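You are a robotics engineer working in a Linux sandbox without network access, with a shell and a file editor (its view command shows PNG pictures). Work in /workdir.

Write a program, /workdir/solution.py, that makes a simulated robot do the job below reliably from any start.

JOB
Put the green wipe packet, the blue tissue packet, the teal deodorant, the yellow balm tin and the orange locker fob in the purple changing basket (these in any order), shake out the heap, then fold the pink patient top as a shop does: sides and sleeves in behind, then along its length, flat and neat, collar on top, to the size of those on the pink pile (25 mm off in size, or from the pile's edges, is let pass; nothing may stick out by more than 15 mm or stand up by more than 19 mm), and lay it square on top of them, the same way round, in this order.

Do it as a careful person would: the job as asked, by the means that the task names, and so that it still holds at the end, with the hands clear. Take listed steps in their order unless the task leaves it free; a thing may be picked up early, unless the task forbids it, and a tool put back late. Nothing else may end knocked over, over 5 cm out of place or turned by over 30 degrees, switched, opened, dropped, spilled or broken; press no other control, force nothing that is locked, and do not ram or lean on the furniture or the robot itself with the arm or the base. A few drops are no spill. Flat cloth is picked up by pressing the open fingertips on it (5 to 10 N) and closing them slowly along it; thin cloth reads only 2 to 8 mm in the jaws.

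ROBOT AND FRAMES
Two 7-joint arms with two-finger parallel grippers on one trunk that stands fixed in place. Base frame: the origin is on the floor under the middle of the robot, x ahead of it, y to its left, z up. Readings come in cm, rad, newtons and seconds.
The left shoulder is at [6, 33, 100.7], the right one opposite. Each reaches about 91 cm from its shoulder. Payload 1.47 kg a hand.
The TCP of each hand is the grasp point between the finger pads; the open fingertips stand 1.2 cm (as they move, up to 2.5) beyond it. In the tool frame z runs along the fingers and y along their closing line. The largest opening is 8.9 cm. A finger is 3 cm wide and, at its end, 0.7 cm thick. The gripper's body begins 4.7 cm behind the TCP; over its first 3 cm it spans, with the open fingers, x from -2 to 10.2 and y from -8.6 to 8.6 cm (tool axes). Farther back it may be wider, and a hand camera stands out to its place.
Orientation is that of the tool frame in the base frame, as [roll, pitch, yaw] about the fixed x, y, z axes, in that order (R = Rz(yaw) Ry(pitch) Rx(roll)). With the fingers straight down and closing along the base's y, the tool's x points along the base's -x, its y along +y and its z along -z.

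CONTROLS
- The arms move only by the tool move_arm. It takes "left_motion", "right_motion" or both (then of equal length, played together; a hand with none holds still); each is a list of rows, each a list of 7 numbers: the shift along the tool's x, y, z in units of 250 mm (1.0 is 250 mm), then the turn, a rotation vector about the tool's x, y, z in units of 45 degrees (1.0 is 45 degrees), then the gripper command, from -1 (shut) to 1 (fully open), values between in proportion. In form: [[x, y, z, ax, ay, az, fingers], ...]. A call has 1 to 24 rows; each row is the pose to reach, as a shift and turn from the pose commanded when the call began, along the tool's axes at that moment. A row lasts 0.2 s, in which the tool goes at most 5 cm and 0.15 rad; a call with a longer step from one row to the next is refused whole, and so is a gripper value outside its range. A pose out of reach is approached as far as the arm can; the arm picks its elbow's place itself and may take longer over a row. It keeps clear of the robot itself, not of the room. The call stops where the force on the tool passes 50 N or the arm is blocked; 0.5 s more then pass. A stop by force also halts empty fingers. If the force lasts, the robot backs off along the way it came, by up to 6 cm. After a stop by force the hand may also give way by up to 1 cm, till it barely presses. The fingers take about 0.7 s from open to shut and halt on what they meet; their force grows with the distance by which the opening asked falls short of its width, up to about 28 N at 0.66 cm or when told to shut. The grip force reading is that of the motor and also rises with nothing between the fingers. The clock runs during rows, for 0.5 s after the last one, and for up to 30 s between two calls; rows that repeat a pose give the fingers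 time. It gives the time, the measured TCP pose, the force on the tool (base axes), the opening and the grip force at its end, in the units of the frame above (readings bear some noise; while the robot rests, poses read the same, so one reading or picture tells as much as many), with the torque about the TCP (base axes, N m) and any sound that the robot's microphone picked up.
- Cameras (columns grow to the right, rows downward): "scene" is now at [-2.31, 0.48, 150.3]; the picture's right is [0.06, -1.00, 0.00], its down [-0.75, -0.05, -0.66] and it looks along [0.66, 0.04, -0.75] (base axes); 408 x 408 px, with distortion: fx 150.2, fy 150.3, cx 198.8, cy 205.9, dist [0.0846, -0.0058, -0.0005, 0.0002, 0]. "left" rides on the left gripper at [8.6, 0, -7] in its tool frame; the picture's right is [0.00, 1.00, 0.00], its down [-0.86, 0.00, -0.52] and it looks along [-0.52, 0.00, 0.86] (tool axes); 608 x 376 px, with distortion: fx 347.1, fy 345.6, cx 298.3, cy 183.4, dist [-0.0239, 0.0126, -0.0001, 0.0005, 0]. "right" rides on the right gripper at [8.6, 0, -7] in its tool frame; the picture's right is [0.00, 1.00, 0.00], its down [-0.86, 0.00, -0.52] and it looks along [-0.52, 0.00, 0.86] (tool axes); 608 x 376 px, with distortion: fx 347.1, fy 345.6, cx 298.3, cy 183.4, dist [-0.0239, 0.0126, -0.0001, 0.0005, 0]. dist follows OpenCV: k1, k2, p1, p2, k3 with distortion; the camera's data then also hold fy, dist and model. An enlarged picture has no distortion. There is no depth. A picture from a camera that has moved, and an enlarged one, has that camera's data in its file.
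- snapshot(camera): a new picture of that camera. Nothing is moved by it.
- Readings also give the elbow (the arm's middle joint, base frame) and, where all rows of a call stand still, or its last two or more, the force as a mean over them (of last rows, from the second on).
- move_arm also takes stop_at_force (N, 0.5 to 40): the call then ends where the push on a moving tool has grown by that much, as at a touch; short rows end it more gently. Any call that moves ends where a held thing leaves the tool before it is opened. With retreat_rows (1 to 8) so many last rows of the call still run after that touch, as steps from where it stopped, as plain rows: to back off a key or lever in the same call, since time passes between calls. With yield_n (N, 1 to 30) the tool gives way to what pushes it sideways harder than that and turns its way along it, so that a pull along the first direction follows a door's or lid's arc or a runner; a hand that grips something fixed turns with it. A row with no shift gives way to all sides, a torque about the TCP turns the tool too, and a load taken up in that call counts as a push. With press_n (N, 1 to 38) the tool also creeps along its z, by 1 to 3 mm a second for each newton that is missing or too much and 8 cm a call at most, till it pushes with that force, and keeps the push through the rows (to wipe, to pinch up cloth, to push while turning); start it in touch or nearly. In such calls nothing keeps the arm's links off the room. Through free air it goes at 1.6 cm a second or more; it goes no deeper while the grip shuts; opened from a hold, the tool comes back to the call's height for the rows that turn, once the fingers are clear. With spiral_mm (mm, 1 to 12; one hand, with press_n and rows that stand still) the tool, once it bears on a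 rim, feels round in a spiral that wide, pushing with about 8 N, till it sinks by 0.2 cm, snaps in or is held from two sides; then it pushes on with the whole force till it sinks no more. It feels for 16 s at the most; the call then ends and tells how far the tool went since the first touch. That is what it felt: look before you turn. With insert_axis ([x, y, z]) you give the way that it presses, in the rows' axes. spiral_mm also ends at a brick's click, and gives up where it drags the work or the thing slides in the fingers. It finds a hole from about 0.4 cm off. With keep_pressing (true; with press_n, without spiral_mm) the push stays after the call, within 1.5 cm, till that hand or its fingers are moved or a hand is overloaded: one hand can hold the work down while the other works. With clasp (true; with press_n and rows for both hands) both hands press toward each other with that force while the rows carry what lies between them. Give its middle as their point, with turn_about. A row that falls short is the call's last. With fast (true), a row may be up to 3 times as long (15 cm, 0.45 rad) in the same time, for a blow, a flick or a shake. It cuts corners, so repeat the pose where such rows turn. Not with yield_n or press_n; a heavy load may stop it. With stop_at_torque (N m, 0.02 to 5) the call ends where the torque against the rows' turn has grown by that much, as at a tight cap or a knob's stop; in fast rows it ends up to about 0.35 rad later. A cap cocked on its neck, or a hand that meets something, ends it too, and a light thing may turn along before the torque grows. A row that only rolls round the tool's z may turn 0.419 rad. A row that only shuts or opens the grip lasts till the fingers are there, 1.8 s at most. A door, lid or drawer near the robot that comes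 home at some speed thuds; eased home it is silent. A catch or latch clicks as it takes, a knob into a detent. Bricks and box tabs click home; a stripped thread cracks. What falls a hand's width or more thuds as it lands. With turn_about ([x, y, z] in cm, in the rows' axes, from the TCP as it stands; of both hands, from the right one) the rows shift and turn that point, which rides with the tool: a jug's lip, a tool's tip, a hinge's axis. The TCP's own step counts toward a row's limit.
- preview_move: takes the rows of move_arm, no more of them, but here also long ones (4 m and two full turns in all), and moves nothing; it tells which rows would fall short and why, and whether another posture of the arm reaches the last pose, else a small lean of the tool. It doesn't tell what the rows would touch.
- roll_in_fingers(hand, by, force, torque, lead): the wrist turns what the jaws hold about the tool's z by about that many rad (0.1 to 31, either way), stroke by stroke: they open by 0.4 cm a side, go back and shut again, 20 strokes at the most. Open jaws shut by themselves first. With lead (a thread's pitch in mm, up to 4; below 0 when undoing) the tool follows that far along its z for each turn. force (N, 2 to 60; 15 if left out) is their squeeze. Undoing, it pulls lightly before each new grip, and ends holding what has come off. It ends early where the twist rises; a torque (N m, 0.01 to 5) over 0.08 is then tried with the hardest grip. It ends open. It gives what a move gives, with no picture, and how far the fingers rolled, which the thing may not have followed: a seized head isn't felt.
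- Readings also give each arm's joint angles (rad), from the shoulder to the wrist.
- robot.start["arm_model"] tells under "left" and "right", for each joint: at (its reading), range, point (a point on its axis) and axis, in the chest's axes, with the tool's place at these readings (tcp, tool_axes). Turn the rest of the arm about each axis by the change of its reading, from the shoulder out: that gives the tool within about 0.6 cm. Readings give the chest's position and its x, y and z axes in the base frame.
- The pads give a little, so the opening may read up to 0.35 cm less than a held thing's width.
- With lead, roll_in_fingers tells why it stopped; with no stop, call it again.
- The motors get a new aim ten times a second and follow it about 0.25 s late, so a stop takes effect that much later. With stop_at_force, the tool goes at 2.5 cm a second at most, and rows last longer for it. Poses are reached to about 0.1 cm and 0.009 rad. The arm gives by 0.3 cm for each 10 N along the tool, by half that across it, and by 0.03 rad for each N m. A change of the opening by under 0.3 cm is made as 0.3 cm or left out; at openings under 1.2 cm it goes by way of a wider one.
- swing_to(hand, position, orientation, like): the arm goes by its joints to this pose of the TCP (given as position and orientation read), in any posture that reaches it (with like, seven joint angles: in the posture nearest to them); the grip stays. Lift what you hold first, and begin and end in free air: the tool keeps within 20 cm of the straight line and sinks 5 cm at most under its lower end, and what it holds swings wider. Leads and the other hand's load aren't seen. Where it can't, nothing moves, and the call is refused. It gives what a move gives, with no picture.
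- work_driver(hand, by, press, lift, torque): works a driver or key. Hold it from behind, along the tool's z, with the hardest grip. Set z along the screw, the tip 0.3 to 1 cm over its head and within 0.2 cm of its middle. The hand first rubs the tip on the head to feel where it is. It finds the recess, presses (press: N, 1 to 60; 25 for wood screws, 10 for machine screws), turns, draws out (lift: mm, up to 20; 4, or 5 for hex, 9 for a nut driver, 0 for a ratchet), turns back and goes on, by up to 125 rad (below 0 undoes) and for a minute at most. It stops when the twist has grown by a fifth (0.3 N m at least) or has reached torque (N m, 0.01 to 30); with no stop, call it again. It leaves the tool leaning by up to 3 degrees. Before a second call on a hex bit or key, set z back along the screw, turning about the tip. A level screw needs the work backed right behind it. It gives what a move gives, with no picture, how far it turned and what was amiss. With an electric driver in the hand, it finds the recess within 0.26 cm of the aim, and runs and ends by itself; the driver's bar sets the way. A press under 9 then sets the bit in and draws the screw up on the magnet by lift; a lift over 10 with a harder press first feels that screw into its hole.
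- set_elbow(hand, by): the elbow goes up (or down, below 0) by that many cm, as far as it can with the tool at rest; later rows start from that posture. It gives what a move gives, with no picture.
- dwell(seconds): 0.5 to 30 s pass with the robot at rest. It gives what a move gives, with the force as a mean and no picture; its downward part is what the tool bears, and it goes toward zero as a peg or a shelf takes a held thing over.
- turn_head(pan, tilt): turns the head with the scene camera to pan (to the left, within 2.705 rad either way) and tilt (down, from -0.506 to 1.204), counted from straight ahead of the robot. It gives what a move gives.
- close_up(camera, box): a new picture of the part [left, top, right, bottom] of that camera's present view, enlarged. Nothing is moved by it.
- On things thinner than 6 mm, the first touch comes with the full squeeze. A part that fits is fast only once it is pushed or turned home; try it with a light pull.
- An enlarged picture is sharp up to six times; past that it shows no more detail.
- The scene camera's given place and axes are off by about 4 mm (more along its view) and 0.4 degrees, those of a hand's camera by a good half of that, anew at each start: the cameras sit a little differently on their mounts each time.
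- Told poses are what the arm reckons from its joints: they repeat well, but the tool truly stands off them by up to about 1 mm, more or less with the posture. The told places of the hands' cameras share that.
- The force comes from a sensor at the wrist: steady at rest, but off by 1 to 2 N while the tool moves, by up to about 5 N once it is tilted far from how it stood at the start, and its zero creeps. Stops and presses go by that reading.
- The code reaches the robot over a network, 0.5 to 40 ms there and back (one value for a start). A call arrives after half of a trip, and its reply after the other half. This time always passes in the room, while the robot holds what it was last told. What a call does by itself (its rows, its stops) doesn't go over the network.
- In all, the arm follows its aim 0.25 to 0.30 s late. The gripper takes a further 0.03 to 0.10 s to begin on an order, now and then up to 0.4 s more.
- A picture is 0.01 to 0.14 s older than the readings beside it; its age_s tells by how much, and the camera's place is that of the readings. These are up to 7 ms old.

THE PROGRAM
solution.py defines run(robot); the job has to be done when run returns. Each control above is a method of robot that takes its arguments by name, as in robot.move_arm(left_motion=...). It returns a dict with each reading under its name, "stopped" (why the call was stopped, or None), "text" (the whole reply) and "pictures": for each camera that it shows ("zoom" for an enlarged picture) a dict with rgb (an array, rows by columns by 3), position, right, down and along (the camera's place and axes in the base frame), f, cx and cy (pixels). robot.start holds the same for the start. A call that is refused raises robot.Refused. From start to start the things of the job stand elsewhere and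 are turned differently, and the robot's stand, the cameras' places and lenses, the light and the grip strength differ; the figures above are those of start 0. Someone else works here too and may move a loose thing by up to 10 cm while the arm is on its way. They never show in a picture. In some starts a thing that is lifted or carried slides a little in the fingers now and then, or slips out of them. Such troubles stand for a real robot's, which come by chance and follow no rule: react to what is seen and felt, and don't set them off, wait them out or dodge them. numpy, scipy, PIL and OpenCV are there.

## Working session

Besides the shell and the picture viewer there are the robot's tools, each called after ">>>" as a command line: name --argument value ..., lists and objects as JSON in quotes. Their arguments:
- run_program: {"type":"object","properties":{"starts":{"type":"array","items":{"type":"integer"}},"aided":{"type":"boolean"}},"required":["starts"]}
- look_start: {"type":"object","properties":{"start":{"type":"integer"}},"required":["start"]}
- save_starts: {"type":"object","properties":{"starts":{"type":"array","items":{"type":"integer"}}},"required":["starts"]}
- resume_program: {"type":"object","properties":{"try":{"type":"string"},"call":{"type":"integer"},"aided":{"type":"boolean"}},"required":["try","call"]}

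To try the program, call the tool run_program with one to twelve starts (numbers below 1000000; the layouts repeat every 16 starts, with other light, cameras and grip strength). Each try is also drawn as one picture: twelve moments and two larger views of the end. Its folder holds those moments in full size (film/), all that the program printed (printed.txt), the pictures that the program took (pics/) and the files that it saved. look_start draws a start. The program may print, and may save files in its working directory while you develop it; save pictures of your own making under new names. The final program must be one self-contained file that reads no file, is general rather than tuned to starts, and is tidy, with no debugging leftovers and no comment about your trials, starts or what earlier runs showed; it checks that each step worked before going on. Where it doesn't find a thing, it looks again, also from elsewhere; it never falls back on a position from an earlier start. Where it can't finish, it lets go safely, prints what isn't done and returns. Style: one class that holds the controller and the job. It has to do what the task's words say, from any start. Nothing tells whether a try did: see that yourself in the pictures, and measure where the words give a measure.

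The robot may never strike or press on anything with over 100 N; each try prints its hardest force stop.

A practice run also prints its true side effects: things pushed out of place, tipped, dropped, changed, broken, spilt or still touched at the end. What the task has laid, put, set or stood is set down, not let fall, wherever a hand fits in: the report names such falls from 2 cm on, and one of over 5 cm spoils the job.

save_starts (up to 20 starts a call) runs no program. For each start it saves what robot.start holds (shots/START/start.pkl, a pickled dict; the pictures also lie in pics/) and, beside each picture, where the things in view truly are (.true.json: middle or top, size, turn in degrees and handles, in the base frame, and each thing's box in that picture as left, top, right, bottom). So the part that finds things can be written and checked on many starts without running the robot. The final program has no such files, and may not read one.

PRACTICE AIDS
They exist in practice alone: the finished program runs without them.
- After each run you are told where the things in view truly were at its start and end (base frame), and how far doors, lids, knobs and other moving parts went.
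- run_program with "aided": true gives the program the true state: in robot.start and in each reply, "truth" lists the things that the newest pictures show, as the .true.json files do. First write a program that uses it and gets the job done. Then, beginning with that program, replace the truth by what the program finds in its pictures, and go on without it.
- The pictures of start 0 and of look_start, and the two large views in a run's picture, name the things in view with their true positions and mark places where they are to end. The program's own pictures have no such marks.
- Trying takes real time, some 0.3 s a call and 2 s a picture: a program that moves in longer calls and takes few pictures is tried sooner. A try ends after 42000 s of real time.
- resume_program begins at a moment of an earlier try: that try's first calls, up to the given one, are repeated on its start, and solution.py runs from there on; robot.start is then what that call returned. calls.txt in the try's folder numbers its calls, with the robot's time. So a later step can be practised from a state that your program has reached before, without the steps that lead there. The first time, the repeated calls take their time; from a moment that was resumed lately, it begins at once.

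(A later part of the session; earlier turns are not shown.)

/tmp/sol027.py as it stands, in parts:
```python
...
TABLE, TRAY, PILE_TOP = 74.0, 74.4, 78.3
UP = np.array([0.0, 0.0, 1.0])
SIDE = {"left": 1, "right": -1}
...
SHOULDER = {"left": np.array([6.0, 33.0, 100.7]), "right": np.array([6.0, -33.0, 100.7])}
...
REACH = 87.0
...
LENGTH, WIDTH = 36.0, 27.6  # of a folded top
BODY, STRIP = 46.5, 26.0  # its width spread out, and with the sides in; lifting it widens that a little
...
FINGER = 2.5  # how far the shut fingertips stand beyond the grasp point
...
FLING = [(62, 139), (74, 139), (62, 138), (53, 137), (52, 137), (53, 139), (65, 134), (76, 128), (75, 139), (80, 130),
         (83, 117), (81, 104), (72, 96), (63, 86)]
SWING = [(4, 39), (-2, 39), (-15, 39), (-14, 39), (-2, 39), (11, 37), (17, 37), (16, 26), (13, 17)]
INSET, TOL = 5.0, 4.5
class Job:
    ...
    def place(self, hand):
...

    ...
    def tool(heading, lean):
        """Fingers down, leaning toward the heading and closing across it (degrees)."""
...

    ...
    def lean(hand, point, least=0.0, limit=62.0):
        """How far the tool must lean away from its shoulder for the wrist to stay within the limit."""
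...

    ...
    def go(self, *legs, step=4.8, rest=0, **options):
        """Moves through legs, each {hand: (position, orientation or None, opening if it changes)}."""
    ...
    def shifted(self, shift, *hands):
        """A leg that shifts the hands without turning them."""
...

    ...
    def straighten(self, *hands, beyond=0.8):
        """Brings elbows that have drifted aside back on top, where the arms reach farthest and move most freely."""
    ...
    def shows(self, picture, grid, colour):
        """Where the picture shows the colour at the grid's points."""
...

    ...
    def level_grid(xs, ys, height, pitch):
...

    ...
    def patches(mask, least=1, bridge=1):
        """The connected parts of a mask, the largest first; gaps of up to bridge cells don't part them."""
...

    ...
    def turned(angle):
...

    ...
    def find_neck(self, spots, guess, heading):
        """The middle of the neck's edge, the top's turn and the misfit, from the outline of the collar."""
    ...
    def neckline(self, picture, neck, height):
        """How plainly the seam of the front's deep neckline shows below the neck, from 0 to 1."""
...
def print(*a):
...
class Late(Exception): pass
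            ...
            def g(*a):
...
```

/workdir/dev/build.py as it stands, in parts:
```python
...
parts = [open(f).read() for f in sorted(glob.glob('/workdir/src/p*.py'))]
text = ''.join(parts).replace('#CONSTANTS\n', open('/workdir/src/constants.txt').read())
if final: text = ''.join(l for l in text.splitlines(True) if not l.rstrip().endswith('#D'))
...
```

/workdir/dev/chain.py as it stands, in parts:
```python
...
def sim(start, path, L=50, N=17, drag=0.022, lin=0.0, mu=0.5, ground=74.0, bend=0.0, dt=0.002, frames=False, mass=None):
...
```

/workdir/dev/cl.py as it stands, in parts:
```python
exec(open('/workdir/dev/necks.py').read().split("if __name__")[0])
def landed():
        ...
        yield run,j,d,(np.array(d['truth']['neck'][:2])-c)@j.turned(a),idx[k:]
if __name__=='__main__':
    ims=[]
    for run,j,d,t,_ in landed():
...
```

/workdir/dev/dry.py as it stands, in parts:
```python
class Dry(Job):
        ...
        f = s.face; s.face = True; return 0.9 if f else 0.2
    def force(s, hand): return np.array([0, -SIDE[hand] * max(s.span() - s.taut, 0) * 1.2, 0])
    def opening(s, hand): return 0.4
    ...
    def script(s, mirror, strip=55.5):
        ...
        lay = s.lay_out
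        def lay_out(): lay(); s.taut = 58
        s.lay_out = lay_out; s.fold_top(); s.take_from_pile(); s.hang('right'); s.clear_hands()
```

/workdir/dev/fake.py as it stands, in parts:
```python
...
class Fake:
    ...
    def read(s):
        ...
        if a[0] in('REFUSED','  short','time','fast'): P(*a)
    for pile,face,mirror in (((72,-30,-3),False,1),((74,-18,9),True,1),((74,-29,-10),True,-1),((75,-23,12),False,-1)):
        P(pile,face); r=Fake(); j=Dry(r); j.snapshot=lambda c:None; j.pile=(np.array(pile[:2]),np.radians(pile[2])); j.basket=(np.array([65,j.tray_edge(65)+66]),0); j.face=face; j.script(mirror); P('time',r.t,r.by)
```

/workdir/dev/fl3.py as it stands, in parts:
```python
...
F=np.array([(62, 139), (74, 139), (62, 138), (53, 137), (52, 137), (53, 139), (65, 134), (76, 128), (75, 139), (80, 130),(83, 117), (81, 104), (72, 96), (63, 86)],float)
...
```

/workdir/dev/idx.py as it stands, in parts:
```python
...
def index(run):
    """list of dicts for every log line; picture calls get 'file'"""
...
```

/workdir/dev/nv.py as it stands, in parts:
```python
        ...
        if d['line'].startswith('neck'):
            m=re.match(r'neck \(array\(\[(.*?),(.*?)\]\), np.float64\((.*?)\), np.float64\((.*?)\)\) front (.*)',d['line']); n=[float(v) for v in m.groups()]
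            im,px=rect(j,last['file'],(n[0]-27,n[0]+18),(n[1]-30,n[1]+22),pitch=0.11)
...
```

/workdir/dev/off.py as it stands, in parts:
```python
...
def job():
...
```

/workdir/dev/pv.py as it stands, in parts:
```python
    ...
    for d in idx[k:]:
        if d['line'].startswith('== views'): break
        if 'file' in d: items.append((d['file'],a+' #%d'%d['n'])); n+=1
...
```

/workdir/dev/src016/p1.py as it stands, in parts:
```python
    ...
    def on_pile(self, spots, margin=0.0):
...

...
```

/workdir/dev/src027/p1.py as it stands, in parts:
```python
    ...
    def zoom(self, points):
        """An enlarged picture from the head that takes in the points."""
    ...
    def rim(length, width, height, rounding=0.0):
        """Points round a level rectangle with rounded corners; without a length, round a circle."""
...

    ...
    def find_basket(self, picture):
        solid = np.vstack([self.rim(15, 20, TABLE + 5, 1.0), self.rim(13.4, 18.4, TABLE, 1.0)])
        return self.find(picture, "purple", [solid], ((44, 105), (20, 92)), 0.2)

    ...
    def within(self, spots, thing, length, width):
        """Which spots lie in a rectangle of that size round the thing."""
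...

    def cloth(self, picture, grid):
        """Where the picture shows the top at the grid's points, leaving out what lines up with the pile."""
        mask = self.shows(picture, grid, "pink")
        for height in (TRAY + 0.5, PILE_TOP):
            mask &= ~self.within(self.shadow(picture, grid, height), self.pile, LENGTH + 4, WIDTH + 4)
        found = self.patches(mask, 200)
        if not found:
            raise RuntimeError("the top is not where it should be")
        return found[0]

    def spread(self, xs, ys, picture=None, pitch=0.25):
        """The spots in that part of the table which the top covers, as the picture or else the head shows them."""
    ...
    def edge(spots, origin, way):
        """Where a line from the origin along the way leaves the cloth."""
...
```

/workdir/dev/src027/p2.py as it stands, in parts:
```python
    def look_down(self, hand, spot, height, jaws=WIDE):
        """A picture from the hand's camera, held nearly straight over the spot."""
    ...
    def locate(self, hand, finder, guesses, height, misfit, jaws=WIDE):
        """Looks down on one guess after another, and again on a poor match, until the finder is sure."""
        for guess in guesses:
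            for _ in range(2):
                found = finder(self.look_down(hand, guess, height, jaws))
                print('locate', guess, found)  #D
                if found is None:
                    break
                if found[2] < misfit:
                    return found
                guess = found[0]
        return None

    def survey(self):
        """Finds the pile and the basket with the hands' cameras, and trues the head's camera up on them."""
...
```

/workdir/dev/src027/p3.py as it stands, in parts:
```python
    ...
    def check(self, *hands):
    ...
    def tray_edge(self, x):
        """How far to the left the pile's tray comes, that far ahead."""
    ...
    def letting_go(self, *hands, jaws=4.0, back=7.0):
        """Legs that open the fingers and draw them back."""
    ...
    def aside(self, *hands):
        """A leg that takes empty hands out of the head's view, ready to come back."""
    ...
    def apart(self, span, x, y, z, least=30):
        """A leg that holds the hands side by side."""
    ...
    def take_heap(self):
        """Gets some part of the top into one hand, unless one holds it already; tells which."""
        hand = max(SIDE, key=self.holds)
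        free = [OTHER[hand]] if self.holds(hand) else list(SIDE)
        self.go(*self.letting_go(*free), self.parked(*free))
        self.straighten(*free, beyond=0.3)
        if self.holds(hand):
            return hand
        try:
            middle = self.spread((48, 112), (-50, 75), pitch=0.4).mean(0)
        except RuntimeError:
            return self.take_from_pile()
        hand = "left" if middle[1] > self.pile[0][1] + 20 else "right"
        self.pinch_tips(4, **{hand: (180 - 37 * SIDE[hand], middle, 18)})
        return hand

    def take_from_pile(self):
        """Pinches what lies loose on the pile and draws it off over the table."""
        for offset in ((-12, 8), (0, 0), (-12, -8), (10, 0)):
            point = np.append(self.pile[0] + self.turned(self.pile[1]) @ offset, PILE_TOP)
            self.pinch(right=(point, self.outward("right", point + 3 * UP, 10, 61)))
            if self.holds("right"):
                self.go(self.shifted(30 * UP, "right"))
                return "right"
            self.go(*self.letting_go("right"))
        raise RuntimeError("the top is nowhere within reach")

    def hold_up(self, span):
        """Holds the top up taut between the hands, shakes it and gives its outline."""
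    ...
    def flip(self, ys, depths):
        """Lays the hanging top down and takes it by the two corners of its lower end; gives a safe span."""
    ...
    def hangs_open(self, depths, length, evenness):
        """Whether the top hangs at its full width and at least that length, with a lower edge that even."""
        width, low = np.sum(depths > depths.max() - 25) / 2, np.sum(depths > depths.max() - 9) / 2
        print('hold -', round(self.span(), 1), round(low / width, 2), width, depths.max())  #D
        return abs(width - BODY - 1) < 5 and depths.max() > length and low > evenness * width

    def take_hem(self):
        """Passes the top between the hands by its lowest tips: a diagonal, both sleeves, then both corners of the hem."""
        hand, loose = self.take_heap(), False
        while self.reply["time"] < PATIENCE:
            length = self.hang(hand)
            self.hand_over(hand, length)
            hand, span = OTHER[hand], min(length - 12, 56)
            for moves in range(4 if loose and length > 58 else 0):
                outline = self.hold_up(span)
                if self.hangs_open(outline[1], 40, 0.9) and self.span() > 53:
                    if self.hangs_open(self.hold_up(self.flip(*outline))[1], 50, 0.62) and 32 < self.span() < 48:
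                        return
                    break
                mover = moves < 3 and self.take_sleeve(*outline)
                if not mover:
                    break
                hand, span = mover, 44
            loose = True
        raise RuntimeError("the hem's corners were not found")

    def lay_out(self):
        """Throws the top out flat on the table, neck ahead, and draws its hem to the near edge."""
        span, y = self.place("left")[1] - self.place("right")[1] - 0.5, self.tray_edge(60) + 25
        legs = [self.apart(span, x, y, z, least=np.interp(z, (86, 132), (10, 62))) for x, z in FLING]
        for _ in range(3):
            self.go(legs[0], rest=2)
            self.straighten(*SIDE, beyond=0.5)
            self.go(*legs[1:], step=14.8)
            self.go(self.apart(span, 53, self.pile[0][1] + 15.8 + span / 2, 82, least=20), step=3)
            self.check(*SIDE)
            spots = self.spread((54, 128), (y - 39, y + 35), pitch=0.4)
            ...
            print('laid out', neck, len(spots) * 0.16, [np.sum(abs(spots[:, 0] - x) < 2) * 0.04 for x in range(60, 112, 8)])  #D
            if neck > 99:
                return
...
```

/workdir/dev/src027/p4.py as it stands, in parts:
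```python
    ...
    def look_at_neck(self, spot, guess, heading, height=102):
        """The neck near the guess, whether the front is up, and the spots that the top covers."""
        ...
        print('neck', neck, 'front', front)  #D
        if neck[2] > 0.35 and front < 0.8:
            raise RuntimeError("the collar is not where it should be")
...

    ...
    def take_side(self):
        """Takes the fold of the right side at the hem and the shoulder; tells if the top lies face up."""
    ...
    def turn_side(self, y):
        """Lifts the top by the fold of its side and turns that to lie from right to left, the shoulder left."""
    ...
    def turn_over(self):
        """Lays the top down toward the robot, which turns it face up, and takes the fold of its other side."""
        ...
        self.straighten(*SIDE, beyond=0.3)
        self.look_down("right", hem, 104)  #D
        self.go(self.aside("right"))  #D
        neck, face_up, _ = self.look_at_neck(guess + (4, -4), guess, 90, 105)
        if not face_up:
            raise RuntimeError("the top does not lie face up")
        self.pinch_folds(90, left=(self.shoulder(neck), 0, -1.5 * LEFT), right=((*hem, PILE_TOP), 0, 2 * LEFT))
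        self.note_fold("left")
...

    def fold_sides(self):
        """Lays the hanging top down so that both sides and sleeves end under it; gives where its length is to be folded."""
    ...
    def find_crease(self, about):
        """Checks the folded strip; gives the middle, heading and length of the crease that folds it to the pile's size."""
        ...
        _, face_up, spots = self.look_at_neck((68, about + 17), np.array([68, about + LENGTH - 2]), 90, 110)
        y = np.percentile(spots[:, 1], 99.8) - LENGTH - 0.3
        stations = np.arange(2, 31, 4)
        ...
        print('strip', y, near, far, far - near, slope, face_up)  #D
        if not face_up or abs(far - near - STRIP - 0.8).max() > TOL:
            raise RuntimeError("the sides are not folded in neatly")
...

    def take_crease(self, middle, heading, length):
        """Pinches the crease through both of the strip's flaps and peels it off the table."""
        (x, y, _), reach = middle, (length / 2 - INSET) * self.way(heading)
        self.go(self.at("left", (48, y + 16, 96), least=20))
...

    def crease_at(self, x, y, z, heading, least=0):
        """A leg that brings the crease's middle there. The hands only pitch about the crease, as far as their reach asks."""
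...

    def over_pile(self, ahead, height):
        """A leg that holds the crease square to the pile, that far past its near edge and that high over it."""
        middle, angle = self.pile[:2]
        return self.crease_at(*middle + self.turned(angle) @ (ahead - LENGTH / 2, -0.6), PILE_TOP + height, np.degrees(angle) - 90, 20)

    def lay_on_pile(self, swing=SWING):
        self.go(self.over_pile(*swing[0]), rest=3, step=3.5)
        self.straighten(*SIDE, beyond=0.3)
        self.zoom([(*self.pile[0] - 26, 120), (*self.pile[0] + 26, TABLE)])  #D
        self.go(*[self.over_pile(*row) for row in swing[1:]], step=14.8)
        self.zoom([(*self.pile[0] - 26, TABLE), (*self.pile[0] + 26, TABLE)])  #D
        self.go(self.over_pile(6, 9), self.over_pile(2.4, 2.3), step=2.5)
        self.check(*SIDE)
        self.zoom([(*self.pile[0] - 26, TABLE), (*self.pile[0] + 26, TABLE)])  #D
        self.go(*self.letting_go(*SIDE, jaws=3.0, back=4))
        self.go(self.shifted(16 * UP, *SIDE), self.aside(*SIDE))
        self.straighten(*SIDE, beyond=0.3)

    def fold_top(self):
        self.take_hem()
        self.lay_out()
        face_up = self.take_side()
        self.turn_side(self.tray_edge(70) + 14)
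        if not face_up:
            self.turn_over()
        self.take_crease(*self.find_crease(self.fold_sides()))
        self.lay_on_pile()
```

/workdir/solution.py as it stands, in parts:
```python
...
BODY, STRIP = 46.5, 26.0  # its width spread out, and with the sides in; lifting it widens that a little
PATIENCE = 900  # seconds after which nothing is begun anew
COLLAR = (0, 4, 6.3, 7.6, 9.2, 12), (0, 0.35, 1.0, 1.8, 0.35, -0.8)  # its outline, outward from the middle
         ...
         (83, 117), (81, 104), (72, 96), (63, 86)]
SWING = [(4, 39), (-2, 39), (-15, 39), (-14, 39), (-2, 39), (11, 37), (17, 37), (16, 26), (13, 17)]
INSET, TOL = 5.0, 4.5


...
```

View /tmp/m.png

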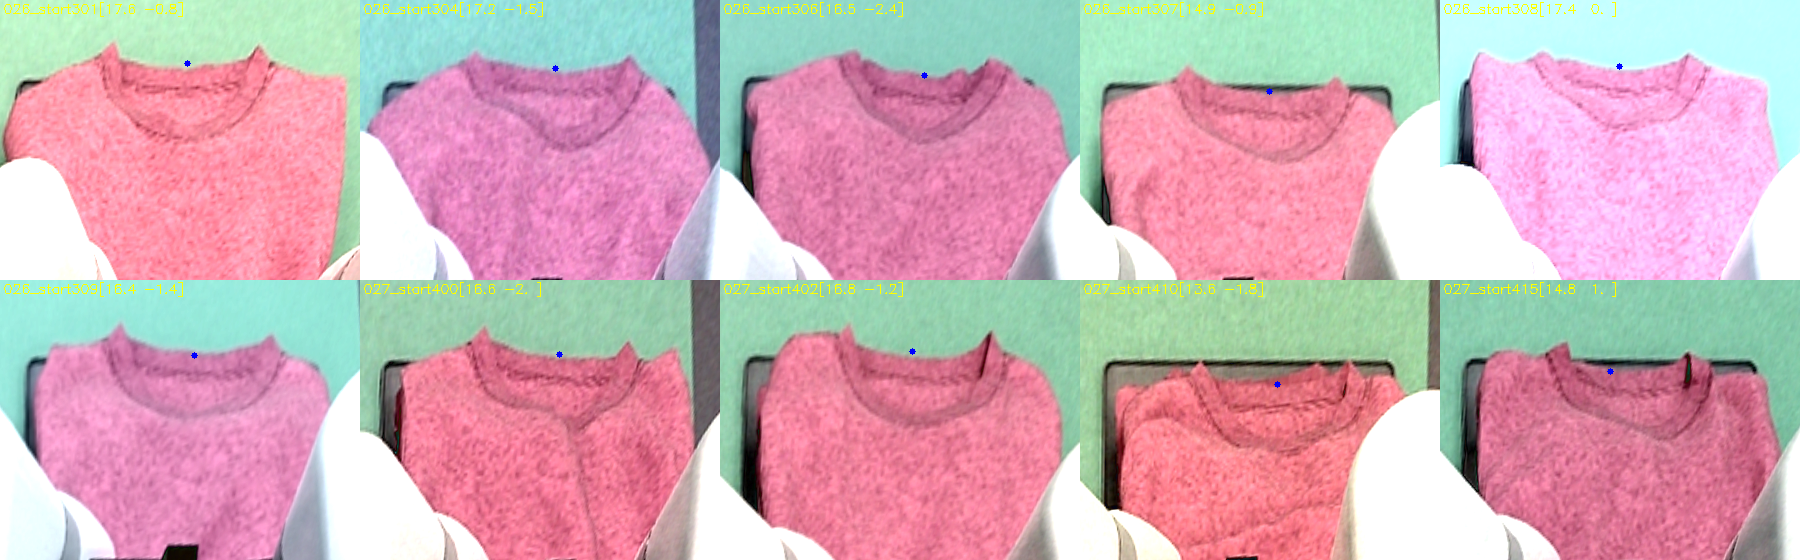

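```bash
cd /workdir/dev; cat > cl2.py <<'E'
exec(open('/workdir/dev/cl.py').read().replace("if __name__=='__main__':\n    ims","if 0:\n    ims"))
def meas(j,f):
    c,a=j.pile[:2]; p=pic(j,f); g=j.level_grid((10,26),(-3,3),PILE_TOP,0.1); g=np.dstack([g[...,:2]@j.turned(a).T+c,g[...,2]])
    return round(10+0.1*j.shows(p,g,'pink').sum(0).mean(),1)
for run,j,d,t,rest in landed():
    idx=index(run); bare=[e for e in idx if 'file' in e and 'zoom' in e['file']][0]
    v=[i for i,e in enumerate(rest) if e['line'].startswith('== views')]
    out=[]
    for i in v[:2]:
        e=[e for e in rest[i:] if 'file' in e and '_right' in e['file']][0]; p=pic(j,e['file']); c,a=j.pile[:2]
        g0=j.level_grid((-30,30),(-26,26),PILE_TOP+1,0.2); g=np.dstack([g0[...,:2]@j.turned(a).T+c,g0[...,2]]); m=j.patches(j.shows(p,g,'pink'))[0]; L=g0[m][:,:2]
        neck=j.find_neck(g[m][:,:2],c+j.turned(a)@(16,0),np.degrees(a))
        out.append((L.min(0).round(1).tolist(),L.max(0).round(1).tolist(),((neck[0]-c)@j.turned(a)).round(1).tolist(),round(float(neck[2]),2),round(float(j.neckline(p,neck,PILE_TOP+1)),2),round(float(j.neckline(p,(c+j.turned(a)@(16.5,0),a),PILE_TOP+1)),2)))
    print(run[-12:],t.round(1),meas(j,d['file']),'bare',meas(j,bare['file']),out)
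E
python3 cl2.py; for r in ../runs/02[67]_start*; do grep -E '^#' $r/log.txt | grep ' t ' | tail -1 | sed 's/ TRUTH {[^}]*}//' | cut -d' ' -f1-5 | tr '\n' ' '; stat -c '%y' $r/log.txt | cut -c9-19; done
```

```text
026_start301 [17.6 -0.8] 17.9 bare 14.7 [([-18.8, -15.8], [19.0, 16.6], [17.1, -0.6], 0.16, 0.91, 0.91)]
026_start304 [17.2 -1.5] 17.8 bare 14.7 [([-19.6, -16.6], [18.2, 16.6], [16.9, -1.2], 0.17, 0.91, 0.9)]
026_start306 [16.5 -2.4] 17.7 bare 15.1 [([-20.2, -16.0], [18.2, 15.4], [16.1, -2.4], 0.25, 0.92, 0.81)]
026_start307 [14.9 -0.9] 15.8 bare 14.6 [([-20.4, -16.6], [17.0, 15.6], [15.3, -0.6], 0.17, 0.91, 0.9)]
026_start308 [17.4  0. ] 17.8 bare 14.8 [([-18.8, -16.2], [18.6, 15.4], [16.8, -0.1], 0.16, 0.92, 0.92)]
026_start309 [16.4 -1.4] 17.7 bare 15.1 [([-19.8, -15.2], [18.2, 14.6], [16.2, -1.5], 0.11, 0.94, 0.93)]
027_start400 [16.6 -2. ] 17.3 bare 14.6 [([-19.0, -14.6], [18.0, 14.8], [15.9, -1.8], 0.18, 0.91, 0.86), ([-19.8, -14.8], [18.2, 15.0], [15.9, -1.5], 0.17, 0.9, 0.86)]
027_start402 [16.8 -1.2] 17.2 bare 15.0 [([-19.6, -15.2], [17.8, 15.0], [15.8, -1.2], 0.22, 0.91, 0.9), ([-20.0, -15.2], [17.8, 15.0], [15.8, -1.2], 0.21, 0.9, 0.89)]
027_start410 [13.6 -1.8] 15.0 bare 15.0 [([-19.6, -15.4], [16.4, 15.2], [14.8, -0.0], 0.14, 0.89, 0.77), ([-22.0, -15.6], [16.2, 14.8], [14.7, -0.0], 0.15, 0.8, 0.82)]
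027_start415 [14.8  1. ] 16.1 bare 15.0 [([-21.0, -15.2], [16.4, 14.8], [14.9, 0.0], 0.21, 0.91, 0.91), ([-20.8, -15.2], [16.4, 14.8], [14.9, 0.6], 0.22, 0.88, 0.91)]
#238 9822s move_arm t 453.0 02 05:21:21
#231 9378s move_arm t 410.7 02 05:14:07
#233 9427s move_arm t 450.5 02 05:13:35
#243 9528s move_arm t 452.2 02 05:16:52
#217 9060s move_arm t 400.5 02 05:07:25
#241 9736s move_arm t 452.6 02 05:18:43
#227 8614s move_arm t 383.2 02 05:01:11
#215 8621s move_arm t 378.9 02 05:00:07
#262 9800s move_arm t 478.7 02 05:21:21
#214 9076s move_arm t 386.4 02 05:07:42
#251 11348s move_arm t 455.2 02 05:45:36
#236 9992s move_arm t 450.2 02 05:24:16
#260 9956s move_arm t 469.2 02 08:54:04
#270 10224s move_arm t 524.5 02 08:58:01
#233 8684s move_arm t 413.9 02 08:32:54
#238 9596s move_arm t 422.8 02 08:48:07
#236 8793s swing_to t 424.9 02 08:34:44
#262 10323s swing_to t 480.4 02 08:59:42
#253 9871s move_arm t 458.0 02 08:52:42
#306 10913s move_arm t 573.8 02 09:09:31
#293 12285s move_arm t 583.0 02 09:32:23
#22 29s move_arm t 23.3 02 06:08:06
#230 9338s move_arm t 421.0 02 08:43:14
#305 10551s move_arm t 560.1 02 09:04:01
```

```bash
cd /workdir; python3 - <<'E'
import re
def sub(f,a,b):
    s=open(f).read(); assert s.count(a)==1,(f,a,s.count(a)); open(f,'w').write(s.replace(a,b))
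c='src/constants.txt'
sub(c,'PATIENCE = 900 ','PATIENCE = 1250 ')
sub(c,'SWING = [(4, 39), (-2, 39), (-15, 39), (-14, 39), (-2, 39), (11, 37), (17, 37), (16, 26), (13, 17)]\nINSET, TOL = 5.0, 4.5\n',
 'SWING = [(4, 40), (-7, 40), (-13, 37), (-1, 36), (12, 34), (17, 39), (17, 27), (16, 15)]\n')
# seeing
sub('src/p1.py','self.rim(15, 20, TABLE + 5, 1.0), self.rim(13.4, 18.4, TABLE, 1.0)','self.rim(14.8, 19.7, TABLE + 5, 1.0), self.rim(13.2, 18.2, TABLE, 1.0)')
sub('src/p1.py','''    def cloth(self, picture, grid):''','''    def on_pile(self, points):
        """Points given from the middle of the pile along its length and width, in the base frame."""
        points = np.array(points, float)
        points[..., :2] = points[..., :2] @ self.turned(self.pile[1]).T + self.pile[0]
        return points

    def cloth(self, picture, grid):''')
# locate
sub('src/p2.py','''        """Looks down on one guess after another, and again on a poor match, until the finder is sure."""
        for guess in guesses:''','''        """Looks down on one guess after another, and again on a poor match, until the finder is sure or nearly so."""
        matches = []
        for guess in guesses:''')
sub('src/p2.py','''                guess = found[0]
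        return None
''','''                guess = found[0]
                matches.append(found)
        return min((found for found in matches if found[2] < 1.6 * misfit), key=lambda found: found[2], default=None)
''')
# heap
sub('src/p3.py','''        try:
            middle = self.spread((48, 112), (-50, 75), pitch=0.4).mean(0)
        except RuntimeError:
            return self.take_from_pile()
''','''        try:
            middle = self.spread((48, 112), (-50, 75), pitch=0.4).mean(0)
        except RuntimeError:
            middle = self.pile[0]
        if self.within(middle, self.pile, LENGTH + 16, WIDTH + 16):
            return self.take_from_pile()
''')
sub('src/p3.py','''            point = np.append(self.pile[0] + self.turned(self.pile[1]) @ offset, PILE_TOP)
''','''            point = self.on_pile((*offset, PILE_TOP))
''')
sub('src/p3.py','return abs(width - BODY - 1) < 5 and','return abs(width - BODY - 0.5) < 6.5 and')
sub('src/p3.py','''        """Passes the top between the hands by its lowest tips: a diagonal, both sleeves, then both corners of the hem."""''',
'''        """Passes the top between the hands by its lowest tips: a diagonal, both sleeves, then both corners of the hem.

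        Gives how far it then hangs below the fingers.
        """''')
sub('src/p3.py','''                    if self.hangs_open(self.hold_up(self.flip(*outline))[1], 50, 0.62) and 32 < self.span() < 48:
                        return
''','''                    _, depths = self.hold_up(self.flip(*outline))
                    if self.hangs_open(depths, 50, 0.62) and 32 < self.span() < 48:
                        return depths.max()
''')
sub('src/p3.py','''    def lay_out(self):
        """Throws the top out flat on the table, neck ahead, and draws its hem to the near edge."""
        span, y = self.place("left")[1] - self.place("right")[1] - 0.5, self.tray_edge(60) + 25
        legs = [self.apart(span, x, y, z, least=np.interp(z, (86, 132), (10, 62))) for x, z in FLING]
        for _ in range(3):
''','''    def lay_out(self, length):
        """Throws the top, which hangs that long, out flat on the table, neck ahead, and draws its hem to the near edge."""
        span, y = self.place("left")[1] - self.place("right")[1] - 0.5, self.tray_edge(60) + 25
        for lift in np.clip(length - (55, 52, 50), 0, 9):  # the collar must swing clear of the table
            legs = [self.apart(span, x, y, z + np.interp(z, (86, 130), (0, lift)), np.interp(z, (86, 132), (10, 62 + lift)))
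                    for x, z in FLING]
''')
sub('src/p3.py','if neck > 99:','if neck > 105.5:')
# folding
f='src/p4.py'
sub(f,'if neck[2] > 0.35 and front < 0.8:','if neck[2] > 0.28 and front < 0.7:')
sub(f,'''        neck, face_up, _ = self.look_at_neck(guess + (4, -4), guess, 90, 105)
        if not face_up:
            raise RuntimeError("the top does not lie face up")
''','''        neck = self.look_at_neck(guess + (4, -4), guess, 90, 105)[0]
''')
sub(f,'''        self.look_down("right", hem, 104)  #D
        self.go(self.aside("right"))  #D
''','')
sub(f,'99.8) - LENGTH - 0.3','99.8) - LENGTH + 0.9')
sub(f,'.max() > TOL:','.max() > 2.2:')
sub(f,'(length / 2 - INSET)','(length / 2 - 6.3)')
s=open(f).read(); i=s.index('    def over_pile(')
open(f,'w').write(s[:i]+'''    def over_pile(self, ahead, height):
        """A leg that holds the crease square to the pile, that far past its near edge and that high over it."""
        return self.crease_at(*self.on_pile((ahead - LENGTH / 2, -0.6, PILE_TOP + height)), np.degrees(self.pile[1]) - 90, 20)

    def collar_is_home(self):
        """Whether the head sees the neck of the top lying as far ahead as it should on the pile."""
        picture = self.zoom(self.on_pile([(-22, -20, TABLE), (26, 20, TABLE), (-22, 20, TABLE), (26, -20, TABLE)]))
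        neck = 10 + 0.1 * self.shows(picture, self.on_pile(self.level_grid((10, 26), (-3, 3), PILE_TOP, 0.1)), "pink").sum(0).mean()
        print('landed', neck)  #D
        return neck > 16.2

    def lay_on_pile(self):
        """Swings the hanging top out past the pile's far edge, and draws it back until its crease meets the near one."""
        spare = 1.2 * (REACH + 0.5 - np.linalg.norm(self.over_pile(*max(SWING))["left"][0] - SHOULDER["left"]))
        for farther in np.minimum((0, 2.5, 4), spare):
            self.go(self.over_pile(SWING[0][0] + farther, SWING[0][1]), rest=3, step=3.5)
            self.straighten(*SIDE, beyond=0.3)
            self.go(*[self.over_pile(ahead + farther, height) for ahead, height in SWING[1:]], step=14.8)
            self.zoom([(*self.pile[0] - 26, TABLE), (*self.pile[0] + 26, TABLE)])  #D
            self.go(self.over_pile(7, 9), self.over_pile(3.3, 2.3), step=2.5)
            self.check(*SIDE)
            if self.collar_is_home():
                break
        self.go(*self.letting_go(*SIDE, jaws=3.0, back=4))
        self.go(self.shifted(16 * UP, *SIDE), self.aside(*SIDE))
        self.straighten(*SIDE, beyond=0.3)

    def pat(self):
        """Pats the folds along both sides and the crease flat."""
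        def touch(spot, height):
            tip = self.on_pile((*spot, PILE_TOP + height))
            turn = self.tool(np.degrees(self.pile[1]), self.lean("right", self.on_pile((*spot, PILE_TOP + 8)), 0, 62.5))
            return {"right": (tip - FINGER * turn[:, 2], turn, 2.0)}

        sides = [[(along, side * np.interp(along, (-16, -7), (12, 12.6))) for along in (6, 1.5, -3, -7.5, -12, -16)] for side in (1, -1)]
        spots = sides[0] + sides[1] + [(-16.2, across) for across in (-6, 0, 6)]
        self.go(*[touch(spot, height) for spot in spots for height in (5.3, 2, 0.6, 0.6, 5.3)])

    def lies_square(self):
        """Whether the top lies face up on the pile and within its edges."""
        picture = self.look_down("right", self.pile[0], 120)
        local = self.level_grid((-30, 30), (-26, 26), PILE_TOP + 1, 0.2)
        parts = self.patches(self.shows(picture, self.on_pile(local), "pink"))
        front = self.neckline(picture, (self.on_pile((16.5, 0)), self.pile[1]), PILE_TOP + 1)
        print('stack', local[parts[0]].min(0), local[parts[0]].max(0), front)  #D
        return front > 0.55 and (abs(local[parts[0]]).max(0)[:2] < (LENGTH / 2 + 3.2, WIDTH / 2 + 3.2)).all()

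    def fold_top(self):
        self.lay_out(self.take_hem())
        face_up = self.take_side()
        self.turn_side(self.tray_edge(70) + 14)
        if not face_up:
            self.turn_over()
        self.take_crease(*self.find_crease(self.fold_sides()))
        self.lay_on_pile()
        self.pat()
        if not self.lies_square():
            raise RuntimeError("the top does not lie square on the pile")
''')
E
cd dev; python3 - <<'E'
s=open('dry.py').read()
s=s.replace("def lay_out(): lay(); s.taut = 58","def lay_out(l): lay(s.hang_l); s.taut = 58")
s=s.replace("    def force(s, hand)","    hang_l = 62; homes = 0\n    def collar_is_home(s): s.homes += 1; return s.homes > 2\n    def lies_square(s): s.look_down('right', s.pile[0], 120); return True\n    def force(s, hand)")
open('dry.py','w').write(s)
s=open('fake.py').read()
s=s.replace("((75,-23,12),False,-1))","((75,-23,12),False,-1),((75.3,-31.6,-12),True,1),((75.3,-31.6,10),True,1),((70,-18,-12),True,1))")
open('fake.py','w').write(s)
E
time python3 fake.py 2>&1 | cut -c1-260
```

```text
(72, -30, -3) False
Traceback (most recent call last):
  File "/workdir/dev/fake.py", line 40, in <module>
    P(pile,face); r=Fake(); j=Dry(r); j.snapshot=lambda c:None; j.pile=(np.array(pile[:2]),np.radians(pile[2])); j.basket=(np.array([65,j.tray_edge(65)+66]),0); j.face=face; j.script(mirror); P('time',r.t,r.by)
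                                                                                                                                                                              ~~~~~~~~^^^^^^^^
  File "<string>", line 41, in script
  File "job", line 981, in fold_top
  File "<string>", line 40, in lay_out
  File "job", line 758, in lay_out
TypeError: unsupported operand type(s) for -: 'int' and 'tuple'
real	0m1.475s
user	0m1.572s
sys	0m0.065s
```

```bash
cd /workdir; sed -i 's/np.clip(length - (55, 52, 50), 0, 9)/np.clip(length - np.array([55, 52, 50]), 0, 9)/' src/p3.py; cd dev; time python3 fake.py 2>&1 | cut -c1-260
```

```text
(72, -30, -3) False
fast ['lay_out', 'lay_out'] 15
fast ['lay_on_pile', 'fold_top'] 7
fast ['lay_on_pile', 'fold_top'] 7
fast ['lay_on_pile', 'fold_top'] 7
time 317.3 {'take_heap': 1.5, 'pinch': 68.8, 'hang': 18.4, 'shake': 34.1, 'hand_over': 8.1, 'grip': 1.4, 'hold_up': 17.5, 'part': 30.1, 'take_sleeve': 17.5, 'flip': 6.8, 'lay_out': 6.1, 'take_side': 6.3, 'look_at_cloth': 6.6, 'turn_side': 4.5, 'turn_over': 10.
(74, -18, 9) True
fast ['lay_out', 'lay_out'] 15
fast ['lay_on_pile', 'fold_top'] 7
  short ['lay_on_pile', 'fold_top'] left 5.5 [ 73.27  -9.48 118.83] [ 3.05 -0.96 -1.85  0.85 -0.79  0.88 -0.87]
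fast ['lay_on_pile', 'fold_top'] 7
  short ['lay_on_pile', 'fold_top'] left 5.6 [ 74.65  -9.26 118.77] [ 3.05 -1.03 -1.75  0.82 -0.96  0.88 -0.87]
fast ['lay_on_pile', 'fold_top'] 7
time 238.40000000000006 {'take_heap': 1.5, 'pinch': 51.3, 'hang': 12.8, 'shake': 21.7, 'hand_over': 5.4, 'grip': 0.7, 'hold_up': 10.7, 'part': 18.2, 'take_sleeve': 8.0, 'flip': 7.0, 'lay_out': 6.1, 'take_side': 6.3, 'look_at_cloth': 5.1, 'turn_side': 4.5, 'fol
(74, -29, -10) True
fast ['lay_out', 'lay_out'] 16
fast ['lay_on_pile', 'fold_top'] 7
fast ['lay_on_pile', 'fold_top'] 7
fast ['lay_on_pile', 'fold_top'] 7
time 294.8 {'take_heap': 1.5, 'pinch': 63.5, 'hang': 18.2, 'shake': 31.0, 'hand_over': 8.1, 'grip': 1.4, 'hold_up': 17.7, 'part': 28.0, 'take_sleeve': 17.1, 'flip': 6.8, 'lay_out': 6.5, 'take_side': 6.3, 'look_at_cloth': 5.3, 'turn_side': 4.5, 'fold_sides': 11
(75, -23, 12) False
fast ['lay_out', 'lay_out'] 16
fast ['lay_on_pile', 'fold_top'] 7
fast ['lay_on_pile', 'fold_top'] 7
fast ['lay_on_pile', 'fold_top'] 7
time 318.2 {'take_heap': 1.5, 'pinch': 69.8, 'hang': 18.2, 'shake': 34.1, 'hand_over': 8.1, 'grip': 1.4, 'hold_up': 17.7, 'part': 29.4, 'take_sleeve': 17.3, 'flip': 7.0, 'lay_out': 6.3, 'take_side': 6.3, 'look_at_cloth': 6.4, 'turn_side': 4.5, 'turn_over': 10.
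(75.3, -31.6, -12) True
fast ['lay_out', 'lay_out'] 15
fast ['lay_on_pile', 'fold_top'] 7
fast ['lay_on_pile', 'fold_top'] 7
fast ['lay_on_pile', 'fold_top'] 7
time 238.3 {'take_heap': 1.5, 'pinch': 50.7, 'hang': 13.2, 'shake': 21.7, 'hand_over': 5.4, 'grip': 0.7, 'hold_up': 10.5, 'part': 18.9, 'take_sleeve': 8.0, 'flip': 6.8, 'lay_out': 6.3, 'take_side': 6.5, 'look_at_cloth': 5.3, 'turn_side': 4.5, 'fold_sides': 11.
(75.3, -31.6, 10) True
fast ['lay_out', 'lay_out'] 15
fast ['lay_on_pile', 'fold_top'] 8
fast ['lay_on_pile', 'fold_top'] 8
fast ['lay_on_pile', 'fold_top'] 8
time 240.30000000000004 {'take_heap': 1.5, 'pinch': 50.9, 'hang': 13.6, 'shake': 21.7, 'hand_over': 5.4, 'grip': 0.7, 'hold_up': 10.5, 'part': 18.9, 'take_sleeve': 8.0, 'flip': 7.0, 'lay_out': 6.1, 'take_side': 6.5, 'look_at_cloth': 5.3, 'turn_side': 4.5, 'fol
(70, -18, -12) True
fast ['lay_out', 'lay_out'] 16
  short ['lay_on_pile', 'fold_top'] left 5.1 [ 57.58  -6.47 119.81] [ 0.54  0.87 -0.86  0.51 -1.55 -1.54  1.52]
  short ['lay_on_pile', 'fold_top'] left 10.2 [ 69.97  -9.1  118.65] [ 0.48  0.96 -0.7   0.51 -1.56 -1.24  1.24]
fast ['lay_on_pile', 'fold_top'] 7
  short ['lay_on_pile', 'fold_top'] left 5.4 [67.55 -8.59 93.61] [ 0.45  1.27 -0.62  0.51 -1.57 -1.24  1.16]
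  short ['lay_on_pile', 'fold_top'] left 7.2 [ 60.02  -6.99 119.81] [ 0.57  0.86 -0.86  0.61 -1.55 -1.54  1.45]
  short ['lay_on_pile', 'fold_top'] left 10.6 [ 72.59  -9.66 106.74] [ 0.39  1.22 -0.65  0.25 -1.58 -1.24  1.35]
fast ['lay_on_pile', 'fold_top'] 7
  short ['lay_on_pile', 'fold_top'] left 114.4 [57.8  -6.51 83.79] [-3.05  1.96 -1.92 -0.05 -2.81 -1.66  3.05]
  short ['lay_on_pile', 'fold_top'] left 131.4 [ 59.4   -6.85 102.67] [-3.05  1.44 -1.03 -0.05 -1.74 -1.66  3.05]
  short ['lay_on_pile', 'fold_top'] left 140.9 [ 73.61  -9.88 118.42] [-3.05  1.97 -1.   -0.05 -2.16 -1.66  3.05]
  short ['lay_on_pile', 'fold_top'] right 2.2 [ 70.42 -24.9  119.08] [ 3.05 -0.82 -1.85  0.77 -1.69  1.98  2.36]
fast ['lay_on_pile', 'fold_top'] 7
  short ['lay_on_pile', 'fold_top'] left 137.0 [71.11 -9.34 93.81] [-3.05  1.42 -1.08 -0.05 -2.15 -1.66  3.05]
  short ['lay_on_pile', 'fold_top'] right 0.9 [ 54.43 -21.5   84.27] [ 2.67 -0.71 -1.99  1.96 -1.24  1.49  3.05]
  short ['lay_on_pile', 'fold_top'] left 115.3 [56.89 -6.32 82.11] [-3.05  1.65 -2.03 -0.05 -2.62 -1.66  3.05]
  short ['lay_on_pile', 'fold_top'] left 129.0 [56.67 -3.14 98.53] [-3.05  1.32 -1.04 -0.05 -1.6  -1.66  3.05]
time 235.4 {'take_heap': 1.5, 'pinch': 51.1, 'hang': 12.6, 'shake': 21.7, 'hand_over': 5.4, 'grip': 0.7, 'hold_up': 10.7, 'part': 15.4, 'take_sleeve': 8.0, 'flip': 6.8, 'lay_out': 6.5, 'take_side': 6.3, 'look_at_cloth': 5.1, 'turn_side': 4.5, 'fold_sides': 11.
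real	0m13.378s
user	0m13.254s
sys	0m0.098s
```

```bash
cd /workdir/dev; python3 - <<'E'
exec(open('/workdir/dev/necks.py').read().split("if __name__")[0])
P={}
for run in sorted(glob.glob('/workdir/runs/02[067]_start*')):
    for l in open(run+'/log.txt'):
        if 'STATE' in l:
            S=ast.literal_eval(l.split('STATE ')[1]); P.setdefault(int(run.split('start')[1])%16,[]).append((*np.round(S['pile'][0],1).tolist(),round(np.degrees(S['pile'][1])))); break
for k in sorted(P): print(k,P[k])
j=job(); j.pile=(np.array([74,-29.]),np.radians(-10))
for lift in (0,3,7,9):
    span,y=40,j.tray_edge(60)+25
    legs=[j.apart(span,x,y,z+np.interp(z,(86,130),(0,lift)),np.interp(z,(86,132),(10,62+lift))) for x,z in FLING]
    for h in SIDE:
        print(lift,h,[(round(np.linalg.norm(b[h][0]-a[h][0]),1),round(Rotation.from_matrix(a[h][1].T@b[h][1]).magnitude()*33,1)) for a,b in zip(legs,legs[1:])].__repr__().replace('np.float64','').replace('(','').replace(')',''))
E
```

```text
0 [(74.3, -31.5, -2), (74.3, -31.6, -1)]
1 [(72.5, -19.0, 9), (72.1, -18.8, 9)]
2 [(70.3, -24.7, 1), (69.9, -24.8, 2)]
3 [(71.3, -23.3, -3)]
4 [(72.3, -25.7, 6), (72.2, -25.3, 6)]
5 [(75.2, -28.6, -4), (75.2, -28.5, -4)]
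6 [(72.2, -30.0, 6), (71.3, -30.0, 6), (71.8, -30.1, 6)]
7 [(74.8, -29.6, -3), (74.3, -29.7, -3), (74.5, -29.5, -3)]
8 [(72.2, -31.1, -1), (72.1, -30.9, 0)]
9 [(72.3, -30.4, -4), (71.9, -30.5, -3)]
10 [(74.4, -21.9, 2), (74.0, -21.4, 1)]
11 [(75.1, -23.7, 11), (75.1, -23.8, 11)]
12 [(74.0, -28.7, -11), (73.7, -28.8, -9)]
13 [(74.6, -29.5, 6), (74.3, -29.3, 6)]
14 [(74.6, -18.3, 9), (74.7, -18.6, 9), (74.6, -18.7, 9)]
15 [(73.2, -24.0, 4), (72.8, -23.7, 4), (73.2, -23.5, 4)]
0 left [12.0, 0.1, 12.0, 0.1, 9.1, 0.1, 1.0, 0.0, 2.2, 0.0, 13.0, 0.2, 12.5, 2.6, 11.0, 2.6, 10.3, 1.3, 13.3, 8.5, 13.2, 8.5, 12.0, 5.2, 13.5, 6.5]
0 right [12.0, 5.2, 12.0, 5.2, 9.1, 2.4, 1.0, 0.3, 2.2, 0.3, 13.0, 3.1, 12.5, 3.3, 11.0, 8.4, 10.3, 2.6, 13.3, 7.3, 13.2, 10.8, 12.0, 8.8, 13.5, 6.8]
3 left [12.0, 0.1, 12.0, 0.1, 9.1, 0.1, 1.0, 0.0, 2.2, 0.0, 13.0, 0.2, 12.6, 2.8, 11.2, 3.9, 10.3, 2.5, 14.2, 9.0, 14.0, 9.0, 12.4, 5.5, 14.0, 6.9]
3 right [12.0, 6.8, 12.0, 6.8, 9.1, 2.4, 1.0, 0.3, 2.2, 0.3, 13.0, 3.1, 12.6, 3.4, 11.2, 10.8, 10.3, 3.2, 14.2, 9.0, 14.0, 11.8, 12.4, 9.1, 14.0, 7.1]
7 left [12.0, 2.3, 12.0, 2.3, 9.1, 0.1, 1.0, 0.0, 2.2, 0.0, 13.0, 0.2, 12.7, 3.0, 11.4, 6.4, 10.3, 4.4, 15.4, 10.2, 15.2, 9.6, 12.9, 5.9, 14.7, 7.4]
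7 right [12.0, 10.6, 12.0, 10.6, 9.1, 2.4, 1.0, 0.3, 2.2, 0.3, 13.0, 3.1, 12.7, 2.7, 11.4, 15.1, 10.3, 4.4, 15.4, 12.5, 15.2, 13.6, 12.9, 9.5, 14.7, 7.6]
9 left [12.0, 4.0, 12.0, 4.0, 9.1, 0.1, 1.0, 0.0, 2.2, 0.0, 13.0, 0.2, 12.7, 3.1, 11.5, 8.2, 10.3, 5.0, 15.9, 11.1, 15.8, 10.5, 13.2, 6.1, 15.0, 7.6]
9 right [11.8, 13.5, 11.8, 13.5, 9.1, 2.4, 1.0, 0.3, 2.2, 0.3, 13.0, 3.1, 12.7, 2.2, 11.6, 14.0, 10.5, 3.9, 16.1, 12.8, 15.8, 14.5, 13.2, 9.7, 15.0, 7.8]
```

```bash
cd /workdir/dev; cat > fl4.py <<'E'
from chain import *
from fl3 import F
def test(G,Ls):
    out=[]
    for L in Ls:
        P=np.vstack([G[1:],np.repeat(G[-1:],2,0),np.linspace(G[-1],(53,82),7)[1:]])+(2,-1.3)
        dr=[0.008,0.012,0.016,0.02,0.026]
        X=sim([G[0]+(2,-1.3)]*5,[P]*5,L=L,N=18,drag=dr,bend=8)
        out.append((X[:,-1,0]-(55+L)).round())
    return np.array(out)
Ls=(60,63,64.5,66)
print('now'); print(test(F,Ls))
for name,G in (('uniform7',F+(0,7)),('uniform7 x-2',F+(-2,7)),('uniform5',F+(0,5)),('part',F+np.c_[np.zeros(14),np.interp(F[:,1],(86,130),(3.5,7))])):
    print(name); print(test(G,Ls))
E
python3 fl4.py
```

```text
now
[[ -2.  -2.  -2.  -4. -22.]
 [ -2.  -9. -16. -23. -30.]
 [ -9. -16. -23. -30. -37.]
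 [-17. -24. -24. -39. -46.]]
uniform7
[[ -2.  -2.  -5.  -6.  -9.]
 [ -2.  -2.  -5.  -7. -12.]
 [ -2.  -2.  -5.  -9. -16.]
 [ -2.  -3.  -6. -11. -26.]]
uniform7 x-2
[[ -4.  -4.  -7.  -8. -11.]
 [ -2.  -4.  -7.  -9. -14.]
 [ -2.  -4.  -7. -11. -17.]
 [ -2.  -5.  -8. -13. -28.]]
uniform5
[[ -2.  -2.  -3.  -5.  -9.]
 [ -2.  -2.  -4.  -7. -12.]
 [ -2.  -2.  -5.  -9. -24.]
 [ -2.  -2. -13. -18. -28.]]
part
[[ -2.  -2.  -4.  -5.  -9.]
 [ -2.  -2.  -4.  -7. -12.]
 [ -2.  -2.  -5.  -9. -16.]
 [ -2.  -2.  -6. -11. -26.]]
```

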